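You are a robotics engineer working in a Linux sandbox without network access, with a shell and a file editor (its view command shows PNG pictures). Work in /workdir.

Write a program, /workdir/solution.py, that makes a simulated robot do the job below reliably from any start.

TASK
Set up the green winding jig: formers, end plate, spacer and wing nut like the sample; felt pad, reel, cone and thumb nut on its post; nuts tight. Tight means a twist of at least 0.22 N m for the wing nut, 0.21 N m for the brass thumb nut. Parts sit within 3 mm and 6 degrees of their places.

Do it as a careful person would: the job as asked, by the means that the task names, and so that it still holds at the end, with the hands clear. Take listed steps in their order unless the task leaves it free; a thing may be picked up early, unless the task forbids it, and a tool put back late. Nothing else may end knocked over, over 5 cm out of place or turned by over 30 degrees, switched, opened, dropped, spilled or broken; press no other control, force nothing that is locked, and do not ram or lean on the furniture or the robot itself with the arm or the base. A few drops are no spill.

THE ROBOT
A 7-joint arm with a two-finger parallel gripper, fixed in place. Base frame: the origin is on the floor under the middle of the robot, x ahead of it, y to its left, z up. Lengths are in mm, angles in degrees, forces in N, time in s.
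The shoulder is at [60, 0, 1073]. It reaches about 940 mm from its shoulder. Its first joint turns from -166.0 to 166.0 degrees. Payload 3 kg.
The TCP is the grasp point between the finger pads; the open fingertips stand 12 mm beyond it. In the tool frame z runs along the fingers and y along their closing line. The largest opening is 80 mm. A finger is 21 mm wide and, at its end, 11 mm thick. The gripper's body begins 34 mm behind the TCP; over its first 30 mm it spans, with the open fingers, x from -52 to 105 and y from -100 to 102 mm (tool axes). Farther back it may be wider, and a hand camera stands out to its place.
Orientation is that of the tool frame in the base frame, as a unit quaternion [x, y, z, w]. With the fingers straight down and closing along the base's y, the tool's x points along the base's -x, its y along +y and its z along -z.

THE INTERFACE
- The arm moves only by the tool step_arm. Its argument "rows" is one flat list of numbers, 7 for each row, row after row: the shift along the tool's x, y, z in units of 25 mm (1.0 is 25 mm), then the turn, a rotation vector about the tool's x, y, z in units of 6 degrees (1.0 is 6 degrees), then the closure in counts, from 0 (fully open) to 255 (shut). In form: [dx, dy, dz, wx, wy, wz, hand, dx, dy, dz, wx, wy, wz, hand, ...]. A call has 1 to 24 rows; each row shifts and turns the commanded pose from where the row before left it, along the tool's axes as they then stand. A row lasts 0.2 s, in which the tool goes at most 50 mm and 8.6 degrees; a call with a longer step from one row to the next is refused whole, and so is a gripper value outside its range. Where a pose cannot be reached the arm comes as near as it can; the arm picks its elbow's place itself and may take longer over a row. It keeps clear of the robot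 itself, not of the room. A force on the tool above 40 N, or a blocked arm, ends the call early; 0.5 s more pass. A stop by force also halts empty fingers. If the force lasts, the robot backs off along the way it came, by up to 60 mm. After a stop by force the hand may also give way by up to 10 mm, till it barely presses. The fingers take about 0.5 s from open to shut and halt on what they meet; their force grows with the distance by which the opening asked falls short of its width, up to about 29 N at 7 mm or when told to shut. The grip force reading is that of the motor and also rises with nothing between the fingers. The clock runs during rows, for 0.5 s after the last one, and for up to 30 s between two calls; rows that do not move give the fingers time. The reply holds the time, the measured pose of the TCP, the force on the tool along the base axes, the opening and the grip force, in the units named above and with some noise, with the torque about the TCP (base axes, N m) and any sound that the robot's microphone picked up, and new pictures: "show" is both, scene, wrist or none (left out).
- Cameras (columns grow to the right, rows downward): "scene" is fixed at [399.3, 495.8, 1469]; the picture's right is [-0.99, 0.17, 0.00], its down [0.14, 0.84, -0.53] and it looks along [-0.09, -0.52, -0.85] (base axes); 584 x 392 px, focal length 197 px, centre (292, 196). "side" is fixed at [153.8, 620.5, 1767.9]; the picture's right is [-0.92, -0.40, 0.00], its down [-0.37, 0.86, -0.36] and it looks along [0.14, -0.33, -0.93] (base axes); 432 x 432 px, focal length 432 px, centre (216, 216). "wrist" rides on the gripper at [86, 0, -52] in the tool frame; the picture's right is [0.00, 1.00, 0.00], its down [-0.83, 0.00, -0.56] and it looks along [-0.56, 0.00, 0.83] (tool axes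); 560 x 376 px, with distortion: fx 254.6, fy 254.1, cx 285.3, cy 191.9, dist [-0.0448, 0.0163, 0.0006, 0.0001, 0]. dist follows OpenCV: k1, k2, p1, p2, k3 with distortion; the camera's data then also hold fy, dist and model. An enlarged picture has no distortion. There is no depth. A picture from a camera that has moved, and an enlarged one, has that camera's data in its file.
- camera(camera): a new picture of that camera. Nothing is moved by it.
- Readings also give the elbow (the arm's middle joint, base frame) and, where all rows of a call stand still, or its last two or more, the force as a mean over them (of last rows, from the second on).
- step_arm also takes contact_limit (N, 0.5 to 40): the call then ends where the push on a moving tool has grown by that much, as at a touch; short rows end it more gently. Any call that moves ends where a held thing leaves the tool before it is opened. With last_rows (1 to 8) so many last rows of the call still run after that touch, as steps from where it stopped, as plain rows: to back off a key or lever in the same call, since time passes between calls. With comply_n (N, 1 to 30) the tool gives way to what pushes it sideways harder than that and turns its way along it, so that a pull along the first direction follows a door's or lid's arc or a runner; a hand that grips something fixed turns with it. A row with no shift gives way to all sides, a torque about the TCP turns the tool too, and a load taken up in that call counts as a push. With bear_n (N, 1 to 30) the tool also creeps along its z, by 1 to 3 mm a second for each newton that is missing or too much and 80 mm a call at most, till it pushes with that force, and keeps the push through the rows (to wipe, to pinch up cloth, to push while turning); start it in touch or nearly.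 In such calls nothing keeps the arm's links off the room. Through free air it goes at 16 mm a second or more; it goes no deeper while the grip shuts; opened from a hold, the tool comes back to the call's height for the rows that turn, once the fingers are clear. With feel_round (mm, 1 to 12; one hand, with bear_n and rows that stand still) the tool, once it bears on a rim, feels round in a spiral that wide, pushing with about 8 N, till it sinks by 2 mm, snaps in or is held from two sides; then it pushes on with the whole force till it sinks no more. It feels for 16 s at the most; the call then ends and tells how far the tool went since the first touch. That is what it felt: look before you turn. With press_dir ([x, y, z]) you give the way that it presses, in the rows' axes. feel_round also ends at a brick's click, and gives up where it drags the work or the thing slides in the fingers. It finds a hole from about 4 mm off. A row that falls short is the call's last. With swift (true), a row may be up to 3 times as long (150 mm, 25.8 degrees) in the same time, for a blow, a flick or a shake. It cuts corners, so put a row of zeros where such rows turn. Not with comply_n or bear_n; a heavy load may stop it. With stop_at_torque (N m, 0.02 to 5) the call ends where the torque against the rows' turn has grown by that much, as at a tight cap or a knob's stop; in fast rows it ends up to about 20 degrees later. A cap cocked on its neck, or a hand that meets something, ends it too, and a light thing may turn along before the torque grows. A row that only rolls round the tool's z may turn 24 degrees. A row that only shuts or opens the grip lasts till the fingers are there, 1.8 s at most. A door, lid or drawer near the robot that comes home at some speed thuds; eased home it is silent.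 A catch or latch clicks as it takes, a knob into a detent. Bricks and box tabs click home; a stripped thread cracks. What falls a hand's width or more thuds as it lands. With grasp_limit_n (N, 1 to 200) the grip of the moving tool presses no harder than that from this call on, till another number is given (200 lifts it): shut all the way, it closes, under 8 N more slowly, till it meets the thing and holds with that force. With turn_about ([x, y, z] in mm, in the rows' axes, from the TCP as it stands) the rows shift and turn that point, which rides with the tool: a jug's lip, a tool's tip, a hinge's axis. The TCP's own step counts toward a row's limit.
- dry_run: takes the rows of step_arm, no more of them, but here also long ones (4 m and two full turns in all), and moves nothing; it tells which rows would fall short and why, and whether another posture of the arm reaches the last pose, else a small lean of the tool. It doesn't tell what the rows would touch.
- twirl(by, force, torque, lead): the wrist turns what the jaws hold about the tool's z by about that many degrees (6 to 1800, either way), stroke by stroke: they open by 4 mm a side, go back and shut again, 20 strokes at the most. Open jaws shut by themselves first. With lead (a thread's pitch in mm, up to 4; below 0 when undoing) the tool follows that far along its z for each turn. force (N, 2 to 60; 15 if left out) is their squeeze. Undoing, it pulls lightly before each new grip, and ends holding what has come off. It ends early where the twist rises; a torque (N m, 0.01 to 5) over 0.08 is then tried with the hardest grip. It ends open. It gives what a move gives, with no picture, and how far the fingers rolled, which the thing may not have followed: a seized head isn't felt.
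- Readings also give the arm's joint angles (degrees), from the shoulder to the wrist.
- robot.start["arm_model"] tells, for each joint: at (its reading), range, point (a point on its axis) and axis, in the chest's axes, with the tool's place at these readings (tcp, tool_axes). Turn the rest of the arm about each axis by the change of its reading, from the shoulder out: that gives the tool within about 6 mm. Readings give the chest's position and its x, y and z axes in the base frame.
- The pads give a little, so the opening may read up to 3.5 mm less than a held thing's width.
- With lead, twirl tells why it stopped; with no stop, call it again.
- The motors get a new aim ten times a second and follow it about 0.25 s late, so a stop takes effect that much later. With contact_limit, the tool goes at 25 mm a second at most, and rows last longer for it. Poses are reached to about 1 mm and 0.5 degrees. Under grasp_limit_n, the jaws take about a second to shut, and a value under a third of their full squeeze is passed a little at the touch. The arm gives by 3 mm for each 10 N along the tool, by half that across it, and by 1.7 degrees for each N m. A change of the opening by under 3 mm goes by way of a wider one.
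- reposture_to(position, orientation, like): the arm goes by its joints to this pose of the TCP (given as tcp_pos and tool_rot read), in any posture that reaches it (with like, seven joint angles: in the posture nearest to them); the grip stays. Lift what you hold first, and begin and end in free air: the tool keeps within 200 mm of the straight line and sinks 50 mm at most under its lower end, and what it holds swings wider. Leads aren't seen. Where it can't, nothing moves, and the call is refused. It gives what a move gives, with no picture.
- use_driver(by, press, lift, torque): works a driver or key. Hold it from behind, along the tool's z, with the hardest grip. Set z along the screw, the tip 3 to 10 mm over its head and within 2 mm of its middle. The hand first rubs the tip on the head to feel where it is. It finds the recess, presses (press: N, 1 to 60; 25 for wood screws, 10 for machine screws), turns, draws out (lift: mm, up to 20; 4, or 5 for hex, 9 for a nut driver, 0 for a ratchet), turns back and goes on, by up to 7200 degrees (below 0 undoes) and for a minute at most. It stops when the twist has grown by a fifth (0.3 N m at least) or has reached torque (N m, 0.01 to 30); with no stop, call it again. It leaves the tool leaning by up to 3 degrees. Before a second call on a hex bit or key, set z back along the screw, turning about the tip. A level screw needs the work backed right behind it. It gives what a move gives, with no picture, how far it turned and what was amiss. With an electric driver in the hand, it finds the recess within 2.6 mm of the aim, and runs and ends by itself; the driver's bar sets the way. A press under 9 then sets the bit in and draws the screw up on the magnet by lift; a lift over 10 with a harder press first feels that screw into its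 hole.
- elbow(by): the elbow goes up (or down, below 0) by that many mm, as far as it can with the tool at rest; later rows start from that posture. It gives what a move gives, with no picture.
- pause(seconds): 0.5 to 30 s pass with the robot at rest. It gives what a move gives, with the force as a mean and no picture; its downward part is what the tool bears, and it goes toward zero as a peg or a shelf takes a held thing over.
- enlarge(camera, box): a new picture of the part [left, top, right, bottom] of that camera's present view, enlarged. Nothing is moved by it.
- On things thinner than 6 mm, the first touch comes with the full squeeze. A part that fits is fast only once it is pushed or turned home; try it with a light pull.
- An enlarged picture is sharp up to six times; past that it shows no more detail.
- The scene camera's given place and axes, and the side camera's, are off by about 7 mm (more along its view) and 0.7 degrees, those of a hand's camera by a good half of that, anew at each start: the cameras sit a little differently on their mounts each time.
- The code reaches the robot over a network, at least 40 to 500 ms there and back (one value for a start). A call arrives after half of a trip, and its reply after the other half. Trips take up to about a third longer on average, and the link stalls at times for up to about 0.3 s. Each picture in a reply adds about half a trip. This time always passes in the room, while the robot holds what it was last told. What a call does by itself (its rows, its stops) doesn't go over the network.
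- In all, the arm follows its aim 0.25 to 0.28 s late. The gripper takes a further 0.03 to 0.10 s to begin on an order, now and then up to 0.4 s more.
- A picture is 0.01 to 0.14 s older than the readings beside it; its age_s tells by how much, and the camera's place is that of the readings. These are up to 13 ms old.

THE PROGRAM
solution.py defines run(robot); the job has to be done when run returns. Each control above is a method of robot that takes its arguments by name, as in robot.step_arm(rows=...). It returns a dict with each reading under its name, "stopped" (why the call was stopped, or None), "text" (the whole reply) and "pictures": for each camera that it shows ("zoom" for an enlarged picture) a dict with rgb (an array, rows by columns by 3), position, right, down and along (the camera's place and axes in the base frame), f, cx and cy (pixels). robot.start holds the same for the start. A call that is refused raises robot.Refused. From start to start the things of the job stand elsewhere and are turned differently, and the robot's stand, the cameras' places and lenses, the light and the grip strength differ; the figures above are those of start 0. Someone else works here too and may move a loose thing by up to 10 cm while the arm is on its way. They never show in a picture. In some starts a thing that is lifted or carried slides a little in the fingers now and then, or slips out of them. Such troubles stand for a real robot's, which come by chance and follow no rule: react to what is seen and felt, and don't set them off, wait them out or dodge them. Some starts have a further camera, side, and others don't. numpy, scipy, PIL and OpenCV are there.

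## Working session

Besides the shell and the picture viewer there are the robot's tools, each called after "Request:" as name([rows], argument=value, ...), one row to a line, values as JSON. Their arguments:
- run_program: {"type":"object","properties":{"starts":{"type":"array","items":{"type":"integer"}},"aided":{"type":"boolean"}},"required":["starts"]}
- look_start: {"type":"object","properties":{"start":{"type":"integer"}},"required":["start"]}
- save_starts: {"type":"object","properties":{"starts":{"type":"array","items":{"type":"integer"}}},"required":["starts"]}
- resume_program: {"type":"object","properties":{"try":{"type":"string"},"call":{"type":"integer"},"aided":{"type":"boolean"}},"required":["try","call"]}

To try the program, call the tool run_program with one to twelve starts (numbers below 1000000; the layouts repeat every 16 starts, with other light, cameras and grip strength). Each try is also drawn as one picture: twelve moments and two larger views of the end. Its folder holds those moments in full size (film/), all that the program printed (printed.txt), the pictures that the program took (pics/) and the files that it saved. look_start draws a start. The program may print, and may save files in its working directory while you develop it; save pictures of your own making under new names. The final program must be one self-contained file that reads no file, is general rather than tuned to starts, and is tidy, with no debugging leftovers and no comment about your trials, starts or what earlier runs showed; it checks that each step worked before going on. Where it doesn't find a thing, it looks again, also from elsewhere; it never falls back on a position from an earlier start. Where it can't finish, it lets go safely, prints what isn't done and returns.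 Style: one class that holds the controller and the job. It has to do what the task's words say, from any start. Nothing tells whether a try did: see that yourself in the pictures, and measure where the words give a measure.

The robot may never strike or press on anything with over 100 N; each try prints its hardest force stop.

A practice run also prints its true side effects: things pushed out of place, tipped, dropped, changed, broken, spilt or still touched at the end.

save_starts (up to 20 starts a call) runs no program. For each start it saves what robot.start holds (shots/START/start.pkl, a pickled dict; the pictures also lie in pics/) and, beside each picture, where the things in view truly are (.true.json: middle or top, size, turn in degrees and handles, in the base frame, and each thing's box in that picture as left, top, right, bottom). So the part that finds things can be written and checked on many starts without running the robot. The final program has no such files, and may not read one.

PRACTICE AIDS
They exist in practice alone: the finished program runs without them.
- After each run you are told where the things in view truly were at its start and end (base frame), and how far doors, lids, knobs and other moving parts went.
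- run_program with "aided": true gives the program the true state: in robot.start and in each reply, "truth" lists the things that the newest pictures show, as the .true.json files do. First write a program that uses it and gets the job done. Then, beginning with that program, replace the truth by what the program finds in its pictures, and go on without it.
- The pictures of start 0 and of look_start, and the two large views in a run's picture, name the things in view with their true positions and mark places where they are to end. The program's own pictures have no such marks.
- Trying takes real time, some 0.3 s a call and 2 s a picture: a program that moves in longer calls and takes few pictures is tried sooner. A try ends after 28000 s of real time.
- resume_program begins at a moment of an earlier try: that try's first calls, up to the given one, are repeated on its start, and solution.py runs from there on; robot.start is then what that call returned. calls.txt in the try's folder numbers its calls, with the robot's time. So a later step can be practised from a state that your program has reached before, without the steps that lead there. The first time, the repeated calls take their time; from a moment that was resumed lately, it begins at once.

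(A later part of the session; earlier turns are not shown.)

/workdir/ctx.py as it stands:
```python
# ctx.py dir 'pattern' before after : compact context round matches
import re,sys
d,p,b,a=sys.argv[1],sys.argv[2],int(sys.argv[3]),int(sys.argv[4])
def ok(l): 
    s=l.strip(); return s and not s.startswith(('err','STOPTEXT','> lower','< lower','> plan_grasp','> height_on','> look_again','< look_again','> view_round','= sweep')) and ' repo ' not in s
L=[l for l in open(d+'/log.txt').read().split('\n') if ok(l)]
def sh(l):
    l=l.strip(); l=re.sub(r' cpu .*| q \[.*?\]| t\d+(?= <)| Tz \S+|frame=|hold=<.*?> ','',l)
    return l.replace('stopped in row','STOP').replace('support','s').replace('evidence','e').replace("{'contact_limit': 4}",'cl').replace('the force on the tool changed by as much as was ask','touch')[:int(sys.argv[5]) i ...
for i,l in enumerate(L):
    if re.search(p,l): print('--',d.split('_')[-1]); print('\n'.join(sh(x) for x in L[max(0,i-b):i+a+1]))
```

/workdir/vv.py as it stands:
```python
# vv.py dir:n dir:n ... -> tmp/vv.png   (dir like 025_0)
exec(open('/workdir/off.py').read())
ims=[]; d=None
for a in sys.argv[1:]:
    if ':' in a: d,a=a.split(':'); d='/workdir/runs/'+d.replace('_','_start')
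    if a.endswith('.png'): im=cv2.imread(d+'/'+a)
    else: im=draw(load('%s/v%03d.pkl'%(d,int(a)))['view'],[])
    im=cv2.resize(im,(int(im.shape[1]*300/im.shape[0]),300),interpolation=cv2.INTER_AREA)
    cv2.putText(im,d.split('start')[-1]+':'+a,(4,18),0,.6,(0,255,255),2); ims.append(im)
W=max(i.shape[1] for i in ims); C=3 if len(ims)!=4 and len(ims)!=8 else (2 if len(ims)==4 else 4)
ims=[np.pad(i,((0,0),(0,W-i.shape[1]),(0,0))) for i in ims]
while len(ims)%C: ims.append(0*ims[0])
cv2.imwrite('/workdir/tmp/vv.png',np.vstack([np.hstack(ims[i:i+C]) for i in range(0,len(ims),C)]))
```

Request:
run_program(starts=[33,35,37,38,39,40,43,44])

```text
start 33: the program ran to its end; ended at 842 s after 480 calls; force stops 0; side effects: none; picture: runs/030_start33/film.png
truly, at the start (base frame, mm): largest former middle [677.0, 255.0, 767.0], turned 21.0 degrees; large former middle [523.0, 203.0, 767.0], turned 152.0 degrees; small former middle [863.0, 11.0, 767.0], turned -29.0 degrees; smallest former middle [643.0, 92.0, 767.0], turned -144.0 degrees; end plate middle [561.0, 391.0, 765.0], turned 55.0 degrees; aluminium spacer middle [715.0, 36.0, 768.0], turned -93.0 degrees; red felt pad middle [774.0, -64.0, 764.0], turned -4.0 degrees; copper reel middle [729.0, 142.0, 782.0], turned -55.0 degrees; black cone middle [489.0, 461.0, 768.0], turned 13.0 degrees; wing nut middle [555.0, 306.0, 768.0], turned 103.0 degrees; brass thumb nut middle [408.0, 540.0, 767.0], turned 96.0 degrees
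truly, at the end (base frame, mm): largest former middle [373.0, 390.0, 819.0], turned 135.0 degrees; large former middle [373.0, 390.0, 834.0], turned 135.0 degrees; small former middle [373.0, 390.0, 849.0], turned -45.0 degrees; smallest former middle [373.0, 390.0, 864.0], turned -45.0 degrees; end plate middle [373.0, 390.0, 877.0], turned 135.0 degrees; aluminium spacer middle [373.0, 391.0, 890.0], turned -48.0 degrees; red felt pad middle [458.0, 305.0, 784.0], turned -20.0 degrees; copper reel middle [458.0, 305.0, 810.0], turned 96.0 degrees; black cone middle [458.0, 305.0, 834.0], turned 35.0 degrees; wing nut middle [373.0, 390.0, 906.0], turned -74.0 degrees; brass thumb nut middle [458.0, 305.0, 849.0], turned 59.0 degrees; cone holder middle [340.0, 506.0, 768.0], turned 37.0 degrees; plastic tub middle [714.0, 488.0, 803.0], turned 135.0 degrees; parts tray middle [530.0, 601.0, 772.0], turned 135.0 degrees; sample former set middle [265.0, 569.0, 823.0], turned -45.0 degrees
The jig is set up and both nuts are tight.

start 35: the program ran to its end; ended at 1476 s after 693 calls; force stops 0; side effects: none; picture: runs/030_start35/film.png
truly, at the start (base frame, mm): largest former middle [727.0, 157.0, 767.0], turned -50.0 degrees; large former middle [581.0, 302.0, 767.0], turned -44.0 degrees; small former middle [806.0, 57.0, 767.0], turned 125.0 degrees; smallest former middle [687.0, 251.0, 767.0], turned -31.0 degrees; end plate middle [646.0, 437.0, 765.0], turned 63.0 degrees; aluminium spacer middle [742.0, 352.0, 768.0], turned -94.0 degrees; red felt pad middle [797.0, 231.0, 764.0], turned -55.0 degrees; copper reel middle [871.0, 158.0, 782.0], turned -55.0 degrees; black cone middle [315.0, 477.0, 768.0], turned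 -153.0 degrees; wing nut middle [541.0, 499.0, 768.0], turned 135.0 degrees; brass thumb nut middle [560.0, 390.0, 767.0], turned -43.0 degrees
truly, at the end (base frame, mm): largest former middle [409.0, 496.0, 820.0], turned -45.0 degrees; large former middle [409.0, 497.0, 834.0], turned -45.0 degrees; small former middle [409.0, 497.0, 849.0], turned 135.0 degrees; smallest former middle [409.0, 496.0, 864.0], turned -45.0 degrees; end plate middle [409.0, 497.0, 877.0], turned 135.0 degrees; aluminium spacer middle [408.0, 496.0, 890.0], turned -67.0 degrees; red felt pad middle [493.0, 412.0, 784.0], turned 80.0 degrees; copper reel middle [495.0, 412.0, 810.0], turned -69.0 degrees; black cone middle [494.0, 412.0, 834.0], turned -99.0 degrees; wing nut middle [511.0, 382.0, 782.0], turned -108.0 degrees; brass thumb nut middle [494.0, 412.0, 849.0], turned -63.0 degrees; cone holder middle [332.0, 573.0, 768.0], turned 45.0 degrees; plastic tub middle [750.0, 594.0, 803.0], turned 135.0 degrees; parts tray middle [566.0, 707.0, 772.0], turned 135.0 degrees; sample former set middle [301.0, 675.0, 823.0], turned -45.0 degrees
Not done: mounting the wing nut; tightening the wing nut

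start 37: the program ran to its end; ended at 785 s after 461 calls; force stops 0; side effects: none; picture: runs/030_start37/film.png
truly, at the start (base frame, mm): largest former middle [580.0, 119.0, 767.0], turned -44.0 degrees; large former middle [381.0, 220.0, 767.0], turned -84.0 degrees; small former middle [628.0, -7.0, 767.0], turned -16.0 degrees; smallest former middle [487.0, 154.0, 767.0], turned -51.0 degrees; end plate middle [548.0, 325.0, 765.0], turned 67.0 degrees; aluminium spacer middle [390.0, 440.0, 768.0], turned -66.0 degrees; red felt pad middle [745.0, 35.0, 764.0], turned -80.0 degrees; copper reel middle [620.0, 237.0, 782.0], turned -132.0 degrees; black cone middle [330.0, 491.0, 768.0], turned -37.0 degrees; wing nut middle [381.0, 528.0, 768.0], turned 49.0 degrees; brass thumb nut middle [460.0, 366.0, 767.0], turned 74.0 degrees; cone holder middle [191.0, 502.0, 768.0], turned 45.0 degrees; sample former set middle [159.0, 605.0, 823.0], turned -45.0 degrees
truly, at the end (base frame, mm): largest former middle [267.0, 426.0, 819.0], turned -44.0 degrees; large former middle [267.0, 426.0, 834.0], turned -44.0 degrees; small former middle [267.0, 426.0, 849.0], turned -45.0 degrees; smallest former middle [267.0, 426.0, 864.0], turned -45.0 degrees; end plate middle [267.0, 426.0, 877.0], turned 135.0 degrees; aluminium spacer middle [267.0, 425.0, 890.0], turned -50.0 degrees; red felt pad middle [352.0, 341.0, 784.0], turned 8.0 degrees; copper reel middle [352.0, 340.0, 810.0], turned -132.0 degrees; black cone middle [352.0, 341.0, 834.0], turned -41.0 degrees; wing nut middle [267.0, 426.0, 906.0], turned 152.0 degrees; brass thumb nut middle [352.0, 341.0, 849.0], turned 47.0 degrees; cone holder middle [191.0,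 502.0, 768.0], turned 45.0 degrees; plastic tub middle [608.0, 523.0, 803.0], turned 135.0 degrees; parts tray middle [424.0, 636.0, 772.0], turned 135.0 degrees; sample former set middle [159.0, 605.0, 823.0], turned -45.0 degrees
The jig is set up and both nuts are tight.

start 38: the program ran to its end; ended at 754 s after 461 calls; force stops 0; side effects: none; picture: runs/030_start38/film.png
truly, at the start (base frame, mm): largest former middle [586.0, 184.0, 767.0], turned -48.0 degrees; large former middle [408.0, 293.0, 767.0], turned -41.0 degrees; small former middle [660.0, 94.0, 767.0], turned 170.0 degrees; smallest former middle [553.0, 299.0, 767.0], turned -34.0 degrees; end plate middle [507.0, 374.0, 765.0], turned 116.0 degrees; aluminium spacer middle [493.0, 214.0, 768.0], turned 109.0 degrees; red felt pad middle [659.0, 256.0, 764.0], turned -46.0 degrees; copper reel middle [709.0, 214.0, 782.0], turned -45.0 degrees; black cone middle [396.0, 520.0, 768.0], turned -62.0 degrees; wing nut middle [454.0, 477.0, 768.0], turned -158.0 degrees; brass thumb nut middle [330.0, 533.0, 767.0], turned 27.0 degrees
truly, at the end (base frame, mm): largest former middle [267.0, 496.0, 819.0], turned -45.0 degrees; large former middle [267.0, 496.0, 834.0], turned -44.0 degrees; small former middle [267.0, 496.0, 849.0], turned -45.0 degrees; smallest former middle [267.0, 496.0, 864.0], turned -46.0 degrees; end plate middle [267.0, 496.0, 877.0], turned 135.0 degrees; aluminium spacer middle [267.0, 496.0, 890.0], turned 166.0 degrees; red felt pad middle [352.0, 412.0, 784.0], turned 36.0 degrees; copper reel middle [352.0, 412.0, 810.0], turned 22.0 degrees; black cone middle [352.0, 412.0, 834.0], turned -84.0 degrees; wing nut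 middle [267.0, 496.0, 906.0], turned 158.0 degrees; brass thumb nut middle [352.0, 412.0, 849.0], turned 153.0 degrees; cone holder middle [191.0, 573.0, 768.0], turned 45.0 degrees; plastic tub middle [608.0, 594.0, 803.0], turned 135.0 degrees; parts tray middle [424.0, 707.0, 772.0], turned 135.0 degrees; sample former set middle [159.0, 675.0, 823.0], turned -45.0 degrees
The jig is set up and both nuts are tight.

start 39: the program ran to its end; ended at 813 s after 483 calls; force stops 0; side effects: none; picture: runs/030_start39/film.png
truly, at the start (base frame, mm): largest former middle [181.0, -638.0, 767.0], turned -128.0 degrees; large former middle [367.0, -425.0, 767.0], turned -96.0 degrees; small former middle [98.0, -708.0, 767.0], turned 70.0 degrees; smallest former middle [237.0, -538.0, 767.0], turned 132.0 degrees; end plate middle [553.0, -447.0, 765.0], turned 57.0 degrees; aluminium spacer middle [288.0, -613.0, 768.0], turned 13.0 degrees; red felt pad middle [392.0, -631.0, 764.0], turned -63.0 degrees; copper reel middle [202.0, -770.0, 782.0], turned -140.0 degrees; black cone middle [447.0, -526.0, 768.0], turned 74.0 degrees; wing nut middle [337.0, -678.0, 768.0], turned -3.0 degrees; brass thumb nut middle [571.0, -363.0, 767.0], turned 144.0 degrees
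truly, at the end (base frame, mm): largest former middle [532.0, -303.0, 819.0], turned -135.0 degrees; large former middle [532.0, -303.0, 834.0], turned -135.0 degrees; small former middle [532.0, -303.0, 849.0], turned 45.0 degrees; smallest former middle [532.0, -303.0, 864.0], turned -135.0 degrees; end plate middle [532.0, -303.0, 877.0], turned 45.0 degrees; aluminium spacer middle [532.0, -302.0, 889.0], turned 57.0 degrees; red felt pad middle [447.0, -388.0, 784.0], turned -2.0 degrees; copper reel middle [447.0, -387.0, 810.0], turned -100.0 degrees; black cone middle [447.0, -387.0, 834.0], turned -139.0 degrees; wing nut middle [532.0, -303.0, 906.0], turned 4.0 degrees; brass thumb nut middle [447.0, -387.0, 849.0], turned -40.0 degrees; cone holder middle [608.0, -226.0, 768.0], turned -45.0 degrees; plastic tub middle [629.0, -643.0, 803.0], turned 45.0 degrees; parts tray middle [742.0, -460.0, 772.0], turned 45.0 degrees; sample former set middle [711.0, -194.0, 823.0], turned -135.0 degrees
The jig is set up and both nuts are tight.

start 40: the program ran to its end; ended at 736 s after 424 calls; force stops 0; side effects: none; picture: runs/030_start40/film.png
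truly, at the start (base frame, mm): largest former middle [647.0, 184.0, 767.0], turned -48.0 degrees; large former middle [506.0, 325.0, 767.0], turned -58.0 degrees; small former middle [733.0, 39.0, 767.0], turned 46.0 degrees; smallest former middle [581.0, 256.0, 767.0], turned -45.0 degrees; end plate middle [631.0, 388.0, 765.0], turned 41.0 degrees; aluminium spacer middle [694.0, 118.0, 768.0], turned 163.0 degrees; red felt pad middle [690.0, 299.0, 764.0], turned -39.0 degrees; copper reel middle [784.0, 171.0, 782.0], turned 19.0 degrees; black cone middle [495.0, 532.0, 768.0], turned -54.0 degrees; wing nut middle [538.0, 189.0, 768.0], turned -79.0 degrees; brass thumb nut middle [540.0, 489.0, 767.0], turned 35.0 degrees
truly, at the end (base frame, mm): largest former middle [338.0, 496.0, 819.0], turned -45.0 degrees; large former middle [338.0, 496.0, 834.0], turned -45.0 degrees; small former middle [338.0, 496.0, 849.0], turned 135.0 degrees; smallest former middle [338.0, 496.0, 864.0], turned -45.0 degrees; end plate middle [338.0, 497.0, 877.0], turned 135.0 degrees; aluminium spacer middle [337.0, 496.0, 890.0], turned -147.0 degrees; red felt pad middle [423.0, 412.0, 784.0], turned 111.0 degrees; copper reel middle [423.0, 411.0, 810.0], turned 32.0 degrees; black cone middle [423.0, 411.0, 834.0], turned -74.0 degrees; wing nut middle [338.0, 496.0, 906.0], turned -30.0 degrees; brass thumb nut middle [423.0, 412.0, 849.0], turned -109.0 degrees; cone holder middle [262.0, 573.0, 768.0], turned 45.0 degrees; plastic tub middle [679.0, 594.0, 803.0], turned 135.0 degrees; parts tray middle [495.0, 707.0, 772.0], turned 135.0 degrees; sample former set middle [230.0, 675.0, 823.0], turned -45.0 degrees
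The jig is set up and both nuts are tight.

start 43: the program ran to its end; ended at 1066 s after 512 calls; force stops 0; side effects: none; picture: runs/030_start43/film.png
truly, at the start (base frame, mm): largest former middle [403.0, 199.0, 767.0], turned -38.0 degrees; large former middle [259.0, 356.0, 767.0], turned -125.0 degrees; small former middle [491.0, 98.0, 767.0], turned 27.0 degrees; smallest former middle [352.0, 289.0, 767.0], turned -43.0 degrees; end plate middle [337.0, 461.0, 765.0], turned -132.0 degrees; aluminium spacer middle [187.0, 624.0, 768.0], turned -146.0 degrees; red felt pad middle [555.0, 164.0, 764.0], turned 22.0 degrees; copper reel middle [427.0, 369.0, 782.0], turned -113.0 degrees; black cone middle [279.0, 536.0, 768.0], turned -20.0 degrees; wing nut middle [503.0, 248.0, 768.0], turned 93.0 degrees; brass thumb nut middle [133.0, 651.0, 767.0], turned -80.0 degrees; cone holder middle [14.0, 608.0, 768.0], turned 45.0 degrees
truly, at the end (base frame, mm): largest former middle [91.0, 532.0, 819.0], turned -45.0 degrees; large former middle [91.0, 532.0, 834.0], turned -46.0 degrees; small former middle [90.0, 532.0, 849.0], turned 134.0 degrees; smallest former middle [91.0, 532.0, 864.0], turned -46.0 degrees; end plate middle [90.0, 532.0, 877.0], turned -46.0 degrees; aluminium spacer middle [90.0, 532.0, 890.0], turned -141.0 degrees; red felt pad middle [175.0, 447.0, 784.0], turned -96.0 degrees; copper reel middle [176.0, 446.0, 810.0], turned 35.0 degrees; black cone middle [176.0, 447.0, 834.0], turned 1.0 degrees; wing nut middle [91.0, 532.0, 906.0], turned 138.0 degrees; brass thumb nut middle [175.0, 447.0, 849.0], turned -101.0 degrees; cone holder middle [14.0, 608.0, 768.0], turned 45.0 degrees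; plastic tub middle [431.0, 629.0, 803.0], turned 135.0 degrees; parts tray middle [247.0, 742.0, 772.0], turned 135.0 degrees; sample former set middle [-18.0, 711.0, 823.0], turned -45.0 degrees
The jig is set up and both nuts are tight.

start 44: the program ran to its end; ended at 1097 s after 525 calls; force stops 0; side effects: none; picture: runs/030_start44/film.png
truly, at the start (base frame, mm): largest former middle [427.0, 576.0, 767.0], turned -4.0 degrees; large former middle [316.0, 739.0, 767.0], turned -48.0 degrees; small former middle [532.0, 659.0, 767.0], turned -3.0 degrees; smallest former middle [306.0, 577.0, 767.0], turned -6.0 degrees; end plate middle [199.0, 743.0, 765.0], turned 175.0 degrees; aluminium spacer middle [185.0, 662.0, 768.0], turned -155.0 degrees; red felt pad middle [445.0, 691.0, 764.0], turned 119.0 degrees; copper reel middle [602.0, 535.0, 782.0], turned 12.0 degrees; black cone middle [140.0, 515.0, 768.0], turned 124.0 degrees; wing nut middle [523.0, 532.0, 768.0], turned 132.0 degrees; brass thumb nut middle [80.0, 692.0, 767.0], turned 51.0 degrees; sample former set middle [-215.0, 640.0, 823.0], turned 0.0 degrees; cone holder middle [-120.0, 590.0, 768.0], turned 90.0 degrees
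truly, at the end (base frame, mm): largest former middle [-12.0, 590.0, 819.0], turned 0.0 degrees; large former middle [-12.0, 590.0, 834.0], turned -180.0 degrees; small former middle [-12.0, 590.0, 849.0], turned 180.0 degrees; smallest former middle [-12.0, 590.0, 864.0], turned 0.0 degrees; end plate middle [-12.0, 590.0, 877.0], turned 0.0 degrees; aluminium spacer middle [-11.0, 590.0, 890.0], turned -124.0 degrees; red felt pad middle [108.0, 590.0, 784.0], turned -140.0 degrees; copper reel middle [108.0, 590.0, 810.0], turned 33.0 degrees; black cone middle [108.0, 590.0, 834.0], turned 153.0 degrees; wing nut middle [-12.0, 590.0, 906.0], turned 155.0 degrees; brass thumb nut middle [108.0, 590.0, 849.0], turned 46.0 degrees; cone holder middle [-120.0, 590.0, 768.0], turned 90.0 degrees; plastic tub middle [160.0, 900.0, 803.0], turned 180.0 degrees; parts tray middle [-50.0, 850.0, 772.0], turned -180.0 degrees; sample former set middle [-215.0, 640.0, 823.0], turned 0.0 degrees
The jig is set up and both nuts are tight.
```

```bash
cd /workdir; python3 sm.py runs/030_start*; python3 ctx.py runs/030_start35 '> install wing nut' 0 60 | grep -v '= fit' | head -60
```

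```text
start33 survey x X x |clear p(thumbnut) x set_down |largeforme p |largeforme p f |smallforme p x set_down p |smallforme p f |endplate p f |space p f |wingnut p x set_down p f run_down |feltpad p x set_down p f |reel p |cone p f |thumbnut p run_down ||T wingnut |wingnut |wingnut ||T thumbnut |thumbnut |thumbnut END real 1350 cpu 73
start35 survey x x |clear p(cone) x set_down p(thumbnut) x set_down |largeforme p |largeforme PICKFAIL find p f |smallforme p f |smallforme p |endplate p DROP put_on_pin-FAIL find p f |space p f |wingnut p x set_down p DROP put_on_pin-FAIL x find p DROP put_on_pin-FAIL X X X X X X X X survey X X X X X X X X X survey X X X X X X X X X find-FAIL |feltpad p f f f |reel p x set_down p |cone p |thumbnut p run_down ||T thumbnut |thumbnut grip_nut-FAIL |thumbnut |thumbnut END real 2538 cpu 458
start37 survey |clear p(wingnut) x set_down p(cone) x set_down |largeforme p |largeforme p |smallforme p x set_down p |smallforme p |endplate p |space p f |wingnut p run_down |feltpad p f |reel p DROP put_on_pin-FAIL find p |cone p |thumbnut p f run_down ||T wingnut |wingnut |wingnut ||T thumbnut |thumbnut |thumbnut END real 1260 cpu 50
start38 survey x x |clear p(thumbnut) x set_down |largeforme p |largeforme p f |smallforme p |smallforme p f |endplate p |space p |wingnut p run_down |feltpad p DROP put_on_pin-FAIL find p f |reel p DROP put_on_pin-FAIL X X find p |cone p |thumbnut p run_down ||T wingnut |wingnut |wingnut ||T thumbnut |thumbnut |thumbnut END real 1227 cpu 58
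start39 survey x x x x |clear p(thumbnut) x set_down |largeforme p |largeforme p |smallforme p |smallforme p |endplate p measure_hold-FAIL put_on_pin-FAIL x set_down p |space p f |wingnut p x set_down p f run_down |feltpad p f |reel p |cone p f |thumbnut p f run_down ||T wingnut |wingnut |wingnut ||T thumbnut |thumbnut grip_nut-FAIL |thumbnut |thumbnut END real 1309 cpu 56
start40 survey |clear |largeforme p |largeforme p |smallforme p |smallforme p |endplate p |space p |wingnut p run_down |feltpad p f |reel p DROP put_on_pin-FAIL find p |cone p DROP put_on_pin-FAIL X X find p f |thumbnut p run_down ||T wingnut |wingnut |wingnut ||T thumbnut |thumbnut |thumbnut END real 1253 cpu 55
start43 survey x |clear |largeforme p f |largeforme p f |smallforme p |smallforme p |endplate p |space p f |wingnut p x set_down p f run_down |feltpad p f f x find p x set_down p x set_down p DROP put_on_pin-FAIL find p f |reel p |cone p f f slide_on-FAIL f |thumbnut p f run_down ||T wingnut |wingnut |wingnut ||T thumbnut |thumbnut |thumbnut END real 1750 cpu 54
start44 REFUSED REFUSED survey |clear |largeforme p f |largeforme p |smallforme p x set_down p put_on_pin-FAIL x set_down p f |smallforme p f |endplate p |space PICKFAIL find p f |wingnut PICKFAIL find p x set_down p run_down |feltpad p f |reel p x set_down p |cone p f |thumbnut p DROP put_on_pin-FAIL X find p run_down ||T wingnut |wingnut |wingnut ||T thumbnut |thumbnut |thumbnut END real 1673 cpu 75
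-- start35
> install wing nut
< height_on_pin None
> pick_up wing nut
< plan_grasp {tool=<544.6 503.2 773.4 y44.7 t0.0> span=36.80 opening=50.80 cost=5.54}
#231 step 3  <410.3 496.5 1004.8 y-140.1 t0.2> F [-0.9, -1.1, 0.0] w 35.1 0.1
#233 step 1  <544.6 502.7 1005.1 y44.8 t0.1> F [-0.1, 1.0, -1.4] w 50.7 0.1
#234 step 5  <545.5 503.5 820.1 y44.8 t0.1> F [-0.5, 0.2, -0.6] w 50.7 0.1
#236 step 1  <545.0 503.3 819.9 y44.8 t0.1> F [0.7, 0.1, 0.1] w 50.7 0.0
#237 step 10 cl <545.6 503.1 772.9 y44.8 t0.1> F [0.1, -0.2, 0.0] w 50.7 0.1
#238 step 1  <545.5 503.1 773.4 y44.8 t0.1> F [0.2, -0.7, 0.2] w 35.8 25.1
< pick_up True
> set_down
> free_spots wing nut
< free_spots array
> carry <599.2 278.4 773.9 y24.8 t0.0> array
#239 step 10  <600.3 277.9 834.3 y25.0 t0.1> F [0.9, 0.4, -0.2] w 35.8 25.2
< carry True
#240 step 1  <600.3 278.2 820.0 y25.0 t0.1> F [-0.1, 0.6, -0.6] w 35.8 25.0
#241 step 10 cl <599.2 279.1 774.4 y25.0 t0.1> F [0.5, 0.1, 0.4] w 35.8 24.8
#242 step 1  <599.2 279.1 774.5 y25.0 t0.1> F [0.3, 0.5, -0.1] w 49.9 0.2
> examine wing nut [593.8, 275.9, 759.9]
#243 step 6  <598.3 279.8 1006.3 y25.0 t0.1> F [-0.4, -0.2, -0.1] w 49.9 0.1
< view_round [view67 view68 view69]
= has_colour  True
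< examine True
< set_down None
< height_on_pin None
> pick_up wing nut
< plan_grasp {tool=<592.9 276.7 773.4 y114.6 t0.0> span=15.80 opening=29.80 cost=0.44}
#251 step 1  <592.6 277.0 1004.6 y114.3 t0.2> F [0.6, 0.8, 0.3] w 30.4 0.1
#252 step 5  <595.1 277.7 819.6 y114.3 t0.0> F [0.6, -0.5, -0.1] w 30.4 0.0
#254 step 1  <594.2 278.5 819.3 y114.3 t0.2> F [0.0, 0.5, 0.2] w 30.4 0.1
#255 step 10 cl <592.8 277.2 773.1 y114.3 t0.2> F [0.4, -0.4, 0.0] w 30.4 0.0
#256 step 1  <592.8 277.2 773.1 y114.3 t0.2> F [0.4, -0.1, -1.2] w 15.5 24.8
< pick_up True
> put_on_pin
> yaw_for_pin wing nut
< yaw_for_pin 260.00
> carry <408.2 496.9 928.4 y35.0 t0.0> array
#257 step 24  <563.5 311.8 835.0 y158.7 t0.1> F [0.2, -0.1, -0.1] w 0.2 19.6 STOP 10: the held thing left the tool; the commanded pose 
#258 step 5  <563.9 310.1 1005.3 y158.7 t0.2> F [0.4, 0.3, -0.5] w 0.2 19.3
< carry False
< put_on_pin False
> find wing nut
> examine_stacks wing nut []
< examine_stacks None
> view_from_above [[653.5, 311.8, 759.9] [563.5, 401.8, 759.9] [473.5, 311.8, 759.9] [563.5, 221.8, 759.9]]
#259 step 1  <564.3 310.2 1005.4 y158.7 t0.2> F [-0.4, -0.3, -0.1] w 80.1 0.1
< view_from_above [view71 view72 view73 view74]
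> search [wing nut] [view71 view72 view73 view74] {matrix=<383.5 131.8 759.9 y0.0 t0.0> size=[240 240] cell=1.50}
```

View /workdir/runs/030_start35/film.png

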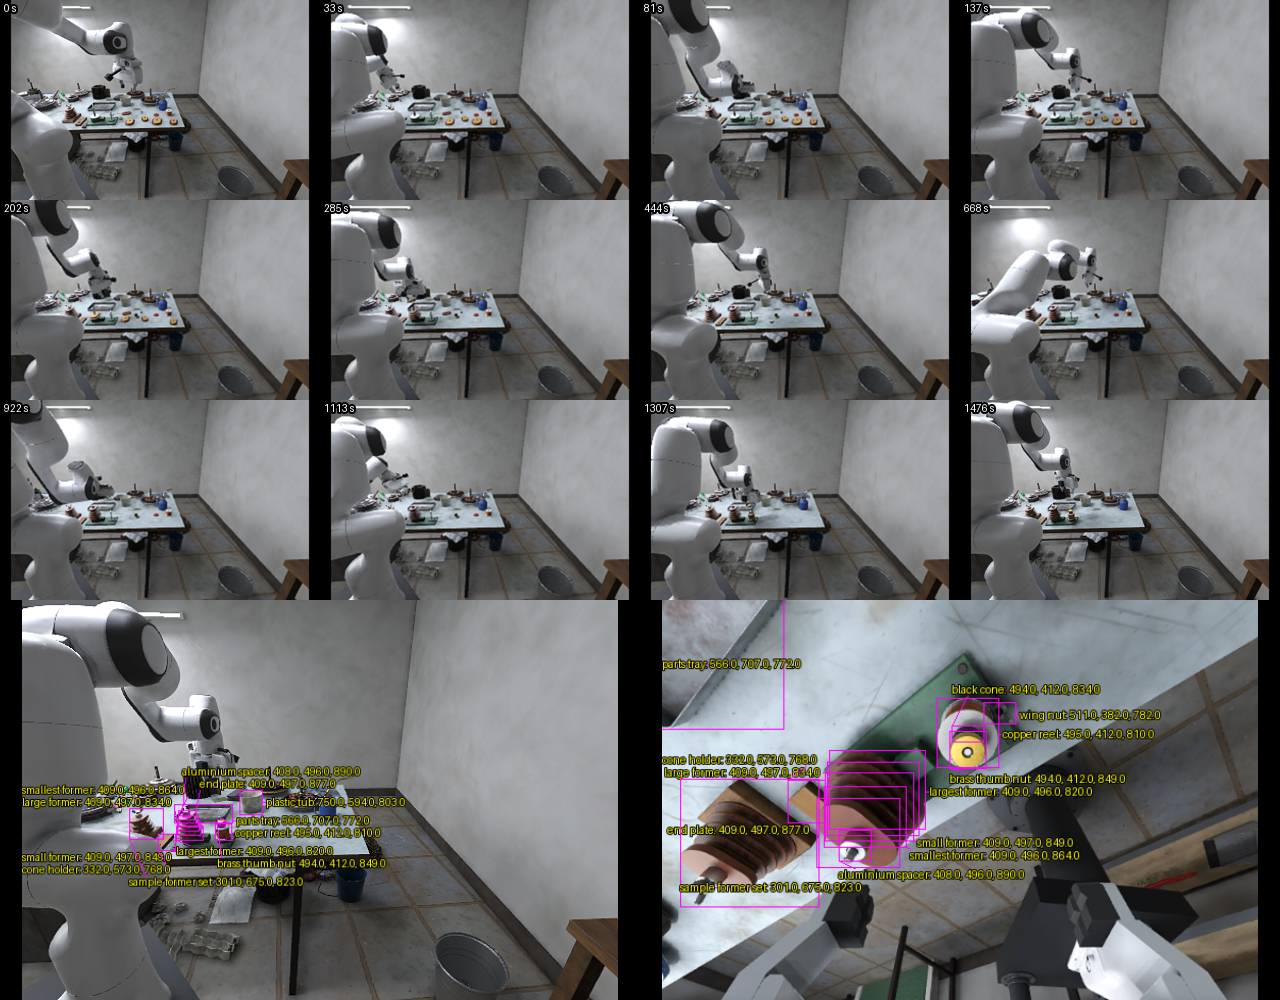

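```bash
cd /workdir && python3 ctx.py runs/030_start35 '#259 ' 0 140 200 | grep -v '= fit \[view[0-9]*\] \|^#.*step [1-9] *<' | cut -c1-170 | awk '!/= fit/ || /s=0\.[5-9]/' | head -70
```

```text
-- start35
< view_from_above [view71 view72 view73 view74]
> search [wing nut] [view71 view72 view73 view74] {matrix=<383.5 131.8 759.9 y0.0 t0.0> size=[240 240] cell=1.50}
= fit [view74 view71 view73] {<584.4 284.8 759.9 y134.4 t0.0> s=0.70 e=77.40}
> examine wing nut [584.5, 284.8, 759.9]
< view_round [view75 view76 view77]
= fit [view75 view76 view77] {<584.3 285.0 759.6 y133.9 t1.1> s=0.78 e=87.63}
= fit [view75 view76 view77] {<584.2 285.0 759.6 y134.1 t1.2> s=0.79 e=87.98}
= fit [view75 view76 view77] {<584.4 285.1 759.6 y119.7 t0.6> s=0.57 e=44.70}
= fit [view75 view76 view77] {<584.4 284.8 759.6 y146.0 t1.4> s=0.56 e=41.29}
= fit [view75 view76 view77] {<584.4 285.0 759.7 y156.7 t0.7> s=0.50 e=29.44}
= fit [view75 view76 view77] {<584.3 284.8 759.7 y113.7 t1.8> s=0.53 e=36.79}
= has_colour  True
< examine True
< search None
< find True
< height_on_pin None
> pick_up wing nut
< plan_grasp {tool=<584.4 285.0 773.4 y134.1 t0.0> span=15.80 opening=29.80 cost=0.00}
#279 step 10 cl <584.4 286.3 773.4 y133.8 t0.2> F [0.5, -0.5, -0.8] w 29.4 0.1
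< pick_up True
> put_on_pin
> yaw_for_pin wing nut
< yaw_for_pin 260.00
> carry <408.2 496.9 928.4 y35.0 t0.0> array
#281 step 24  <487.4 402.9 892.2 y-82.5 t0.2> F [-0.1, -0.4, -0.3] w 0.0 19.8 STOP 23: the held thing left the tool; the commanded pose is
< carry False
< put_on_pin False
> find wing nut
> examine_stacks wing nut [[felt pad reel cone thumb nut]]
> examine wing nut [493.0, 412.1, 779.9] reach=34
< view_round [view79 view80 view81]
= fit [view79 view80 view81] {<509.0 381.6 775.9 y72.7 t1.5> s=0.50 e=29.20}
< examine False
> examine wing nut [493.0, 412.1, 811.9] reach=34
< view_round [view82 view83 view84]
< examine False
< examine_stacks None
> view_from_above [[577.4, 402.9, 759.9] [487.4, 492.9, 759.9] [397.4, 402.9, 759.9] [487.4, 312.9, 759.9]]
< view_from_above [view85 view86 view87 view88]
> search [wing nut] [view85 view86 view87 view88] {matrix=<307.4 222.9 759.9 y0.0 t0.0> size=[240 240] cell=1.50}
= fit [view87 view86 view88] {<340.0 497.6 759.9 y100.2 t0.0> s=0.59 e=11.70}
= fit [view85 view86 view88] {<547.2 424.8 759.9 y98.2 t0.0> s=0.50 e=16.30}
= fit [view88 view87 view85] {<480.3 357.3 759.9 y-3.4 t0.0> s=0.53 e=21.12}
> examine wing nut [592.4, 581.4, 759.9]
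< view_round [view89 view90 view91]
< examine False
> examine wing nut [340.4, 498.9, 759.9]
< view_round [view92 view93 view94]
< examine False
> examine wing nut [547.4, 425.4, 759.9]
< view_round [view95 view96 view97]
= fit [view95 view96 view97] {<552.1 423.0 760.5 y-86.9 t55.9> s=0.53 e=13.62}
```

```bash
cd /workdir && python3 vv.py 030_35:79 80 81 85 87 88; sed -n '/#281 /,/#290 /p' runs/030_start35/log.txt | cut -c1-220 | head -30; grep -h -B3 'left the tool' runs/0[23][05]_start*/log.txt | grep -E 'carry|left the tool' | grep -v STOPTEXT | sed 's/^ *//' | cut -c1-130
```

```text
           #281 step 24  t484 <487.4 402.9 892.2 y-82.5 t0.2> F [-0.1, -0.4, -0.3] Tz 0.0 w 0.0 19.8 q [14, 24, 30, 119, -18, 42, -42] stopped in row 23: the held thing left the tool; the commanded pose is 
             STOPTEXT stopped in row 23: the held thing left the tool; the commanded pose is now the measured one
           #282 step 4  t486 <487.9 403.9 1006.8 y-82.5 t0.2> F [-0.9, 0.7, -0.2] Tz 0.03 w 0.0 19.2 q [11, 13, 34, 114, -9, 55, -48]  
             err [0.5, 1.0, 1.9] [-0.0, -0.0, 0.0]
         < carry False cpu 0.1 real 883
       < put_on_pin False cpu 0.2 real 883
       > find wing nut 
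         > examine_stacks wing nut [[felt pad reel cone thumb nut]] 
           > examine wing nut [493.0, 412.1, 779.9] reach=34
             > view_round [493.0, 412.1, 794.7] 65.23 [[-90 45] [-90 -8] [0 40] [0 25] [-170 0] [90 20] [-90 20] ..9] 3 
               #283 repo 0  t489 <388.4 521.7 1004.3 y-46.5 t44.9> F [-0.4, 0.6, 0.2] Tz 0.03 w 0.0 19.4 q [68, 27, 2, 94, -40, 85, -50]  
                 err [-0.6, 0.4, -0.6] [0.0, 0.1, -0.1]
               #285 repo 0  t492 <526.1 377.4 1019.9 y-46.5 t8.1> F [0.0, 0.8, -0.3] Tz -0.01 w 0.0 19.2 q [34, 12, 3, 110, 9, 59, -101]  
                 err [-0.3, 0.4, -0.2] [-0.0, 0.1, -0.1]
               #287 repo 0  t494 <394.8 319.5 1005.2 y43.6 t40.1> F [0.0, -0.9, -0.3] Tz -0.03 w 0.0 19.7 q [41, -14, 1, 165, -8, -10, -174]  
                 err [-0.4, 0.5, 0.3] [0.0, -0.1, 0.0]
             < view_round [view79 view80 view81] cpu 0.1 real 902
             = sweep  [<509.2 381.5 775.9 y70.0 t0.0> <510.1 380.6 775.9 y80.0 t0.0> <508.3 382.4 775.9 y90.0 t0.0> <511.0 380.6 775.9 y60.0 t0.0> <508.3 381.5 775.9 y40.0 t0.0> <509.2 380.6 775.9 y50.0 t0.0>]
             = fit [view79 view80 view81] {frame=<509.0 381.6 775.9 y72.7 t1.5> support=0.50 evidence=29.20}
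             = fit [view79 view80 view81] {frame=<510.1 380.6 775.8 y79.7 t0.7> support=0.37 evidence=2.95}
             = fit [view79 view80 view81] {frame=<509.0 381.6 775.9 y88.5 t2.3> support=0.41 evidence=10.61}
             = fit [view79 view80 view81] {frame=<510.7 379.4 775.0 y61.9 t2.4> support=0.43 evidence=15.74}
             = fit [view79 view80 view81] {frame=<508.9 381.0 776.1 y37.9 t3.2> support=0.37 evidence=4.91}
             = fit [view79 view80 view81] {frame=<509.5 380.5 774.0 y49.8 t1.4> support=0.41 evidence=11.99}
             = sweep  [<506.5 380.6 776.4 y61.2 t18.0> <507.9 383.8 776.4 y88.7 t18.0> <507.9 383.8 776.4 y58.8 t18.0> <508.8 382.9 776.4 y-88.7 t18.0> <511.0 381.5 776.4 y-90.0 t18.0> <509.7 383.8 776.4 y-120.0 t18.0>]
             = fit [view79 view80 view81] {frame=<508.5 381.1 774.6 y61.9 t9.2> support=0.43 evidence=15.76}
             = fit [view79 view80 view81] {frame=<507.3 383.9 776.0 y85.9 t20.4> support=0.36 evidence=2.73}
             = fit [view79 view80 view81] {frame=<508.6 383.8 775.3 y57.4 t14.7> support=0.36 evidence=2.30}
             = fit [view79 view80 view81] {frame=<510.0 383.2 776.7 y-88.7 t22.9> support=0.43 evidence=15.20}
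             = fit [view79 view80 view81] {frame=<511.3 381.3 775.1 y-94.0 t18.2> support=0.46 evidence=21.46}
#213 step 10 {'contact_limit': 4} t386 <418.0 538.7 788.9 y55.5 t0.1> F [-0.1, 0.0, 0.2] Tz -0.03 w 0.0 21.6 q [30, 46, 29, 102, -
> carry <691.1 -7.8 877.1 y-23.9 t0.0> array 
#399 step 24  t815 <715.2 -183.0 835.6 y117.3 t0.2> F [-0.5, -0.2, -0.1] Tz -0.01 w 0.0 29.4 q [-24, 40, 10, 96, -10, 44, 53] stop
> carry <105.5 517.6 877.0 y21.0 t0.0> array 
#326 step 12  t620 <187.8 483.7 858.5 y13.7 t0.3> F [-1.3, 0.6, 0.3] Tz 0.0 w 0.1 19.0 q [74, 13, 1, 138, -1, 29, -118] stopped in
> carry <408.2 496.9 928.4 y-135.0 t0.0> array 
#185 step 14  t305 <542.8 462.9 867.1 y-176.0 t0.4> F [-1.4, -0.5, 1.0] Tz -0.02 w 0.1 19.9 q [39, 35, 6, 99, -5, 45, 43] stopped 
> carry <408.2 496.9 928.4 y35.0 t0.0> array 
#257 step 24  t442 <563.5 311.8 835.0 y158.7 t0.1> F [0.2, -0.1, -0.1] Tz -0.03 w 0.2 19.6 q [23, 28, 8, 118, -7, 34, 58] stopped 
> carry <408.2 496.9 928.4 y35.0 t0.0> array 
#281 step 24  t484 <487.4 402.9 892.2 y-82.5 t0.2> F [-0.1, -0.4, -0.3] Tz 0.0 w 0.0 19.8 q [14, 24, 30, 119, -18, 42, -42] stoppe
> carry <352.2 339.8 901.5 y-75.0 t0.0> array 
#281 step 23  t489 <542.9 267.1 842.7 y178.3 t0.3> F [-1.7, 0.7, 1.1] Tz 0.04 w 0.0 16.6 q [18, 22, 11, 127, -8, 31, 36] stopped i
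> carry <356.3 407.7 873.2 y-49.9 t0.0> array 
#241 step 24  t403 <433.0 368.7 844.5 y-91.1 t0.5> F [0.5, 0.9, 0.8] Tz 0.01 w 0.0 15.1 q [18, 21, 26, 132, -18, 30, -31] stopped 
> carry <356.3 407.7 901.7 y-49.9 t0.0> array 
#277 step 18  t463 <356.3 407.4 920.2 y-49.5 t0.3> F [-0.1, -0.3, -0.7] Tz 0.0 w 0.1 21.4 q [26, 7, 28, 136, -6, 38, -72] stopped 
> carry <423.6 410.8 902.0 y-74.9 t0.0> array 
#227 step 18  t394 <519.7 345.9 846.2 y-91.3 t0.5> F [-1.2, 0.3, 3.0] Tz 0.0 w 0.0 26.9 q [23, 25, 13, 122, -10, 34, -45] stopped 
> carry <422.6 416.7 879.0 y-79.9 t0.0> array 
#260 step 10  t447 <422.2 415.9 898.9 y-79.6 t0.5> F [-0.4, -0.1, -0.4] Tz -0.02 w 0.0 28.1 q [39, 15, 10, 127, -4, 38, -48] stopp
> carry <175.4 447.3 873.0 y-14.9 t0.0> array 
#311 step 16  t654 <283.2 341.8 835.1 y-8.3 t0.5> F [0.2, -1.1, -0.2] Tz 0.02 w 0.0 15.2 q [44, 6, 12, 154, -6, 19, -111] stopped 
> carry <107.3 589.6 877.2 y66.1 t0.0> array 
#380 step 8  t816 <100.4 616.2 905.6 y67.2 t0.6> F [0.1, 0.6, 1.0] Tz 0.01 w 0.0 18.7 q [83, 24, 4, 112, -2, 44, -159] stopped in 
```

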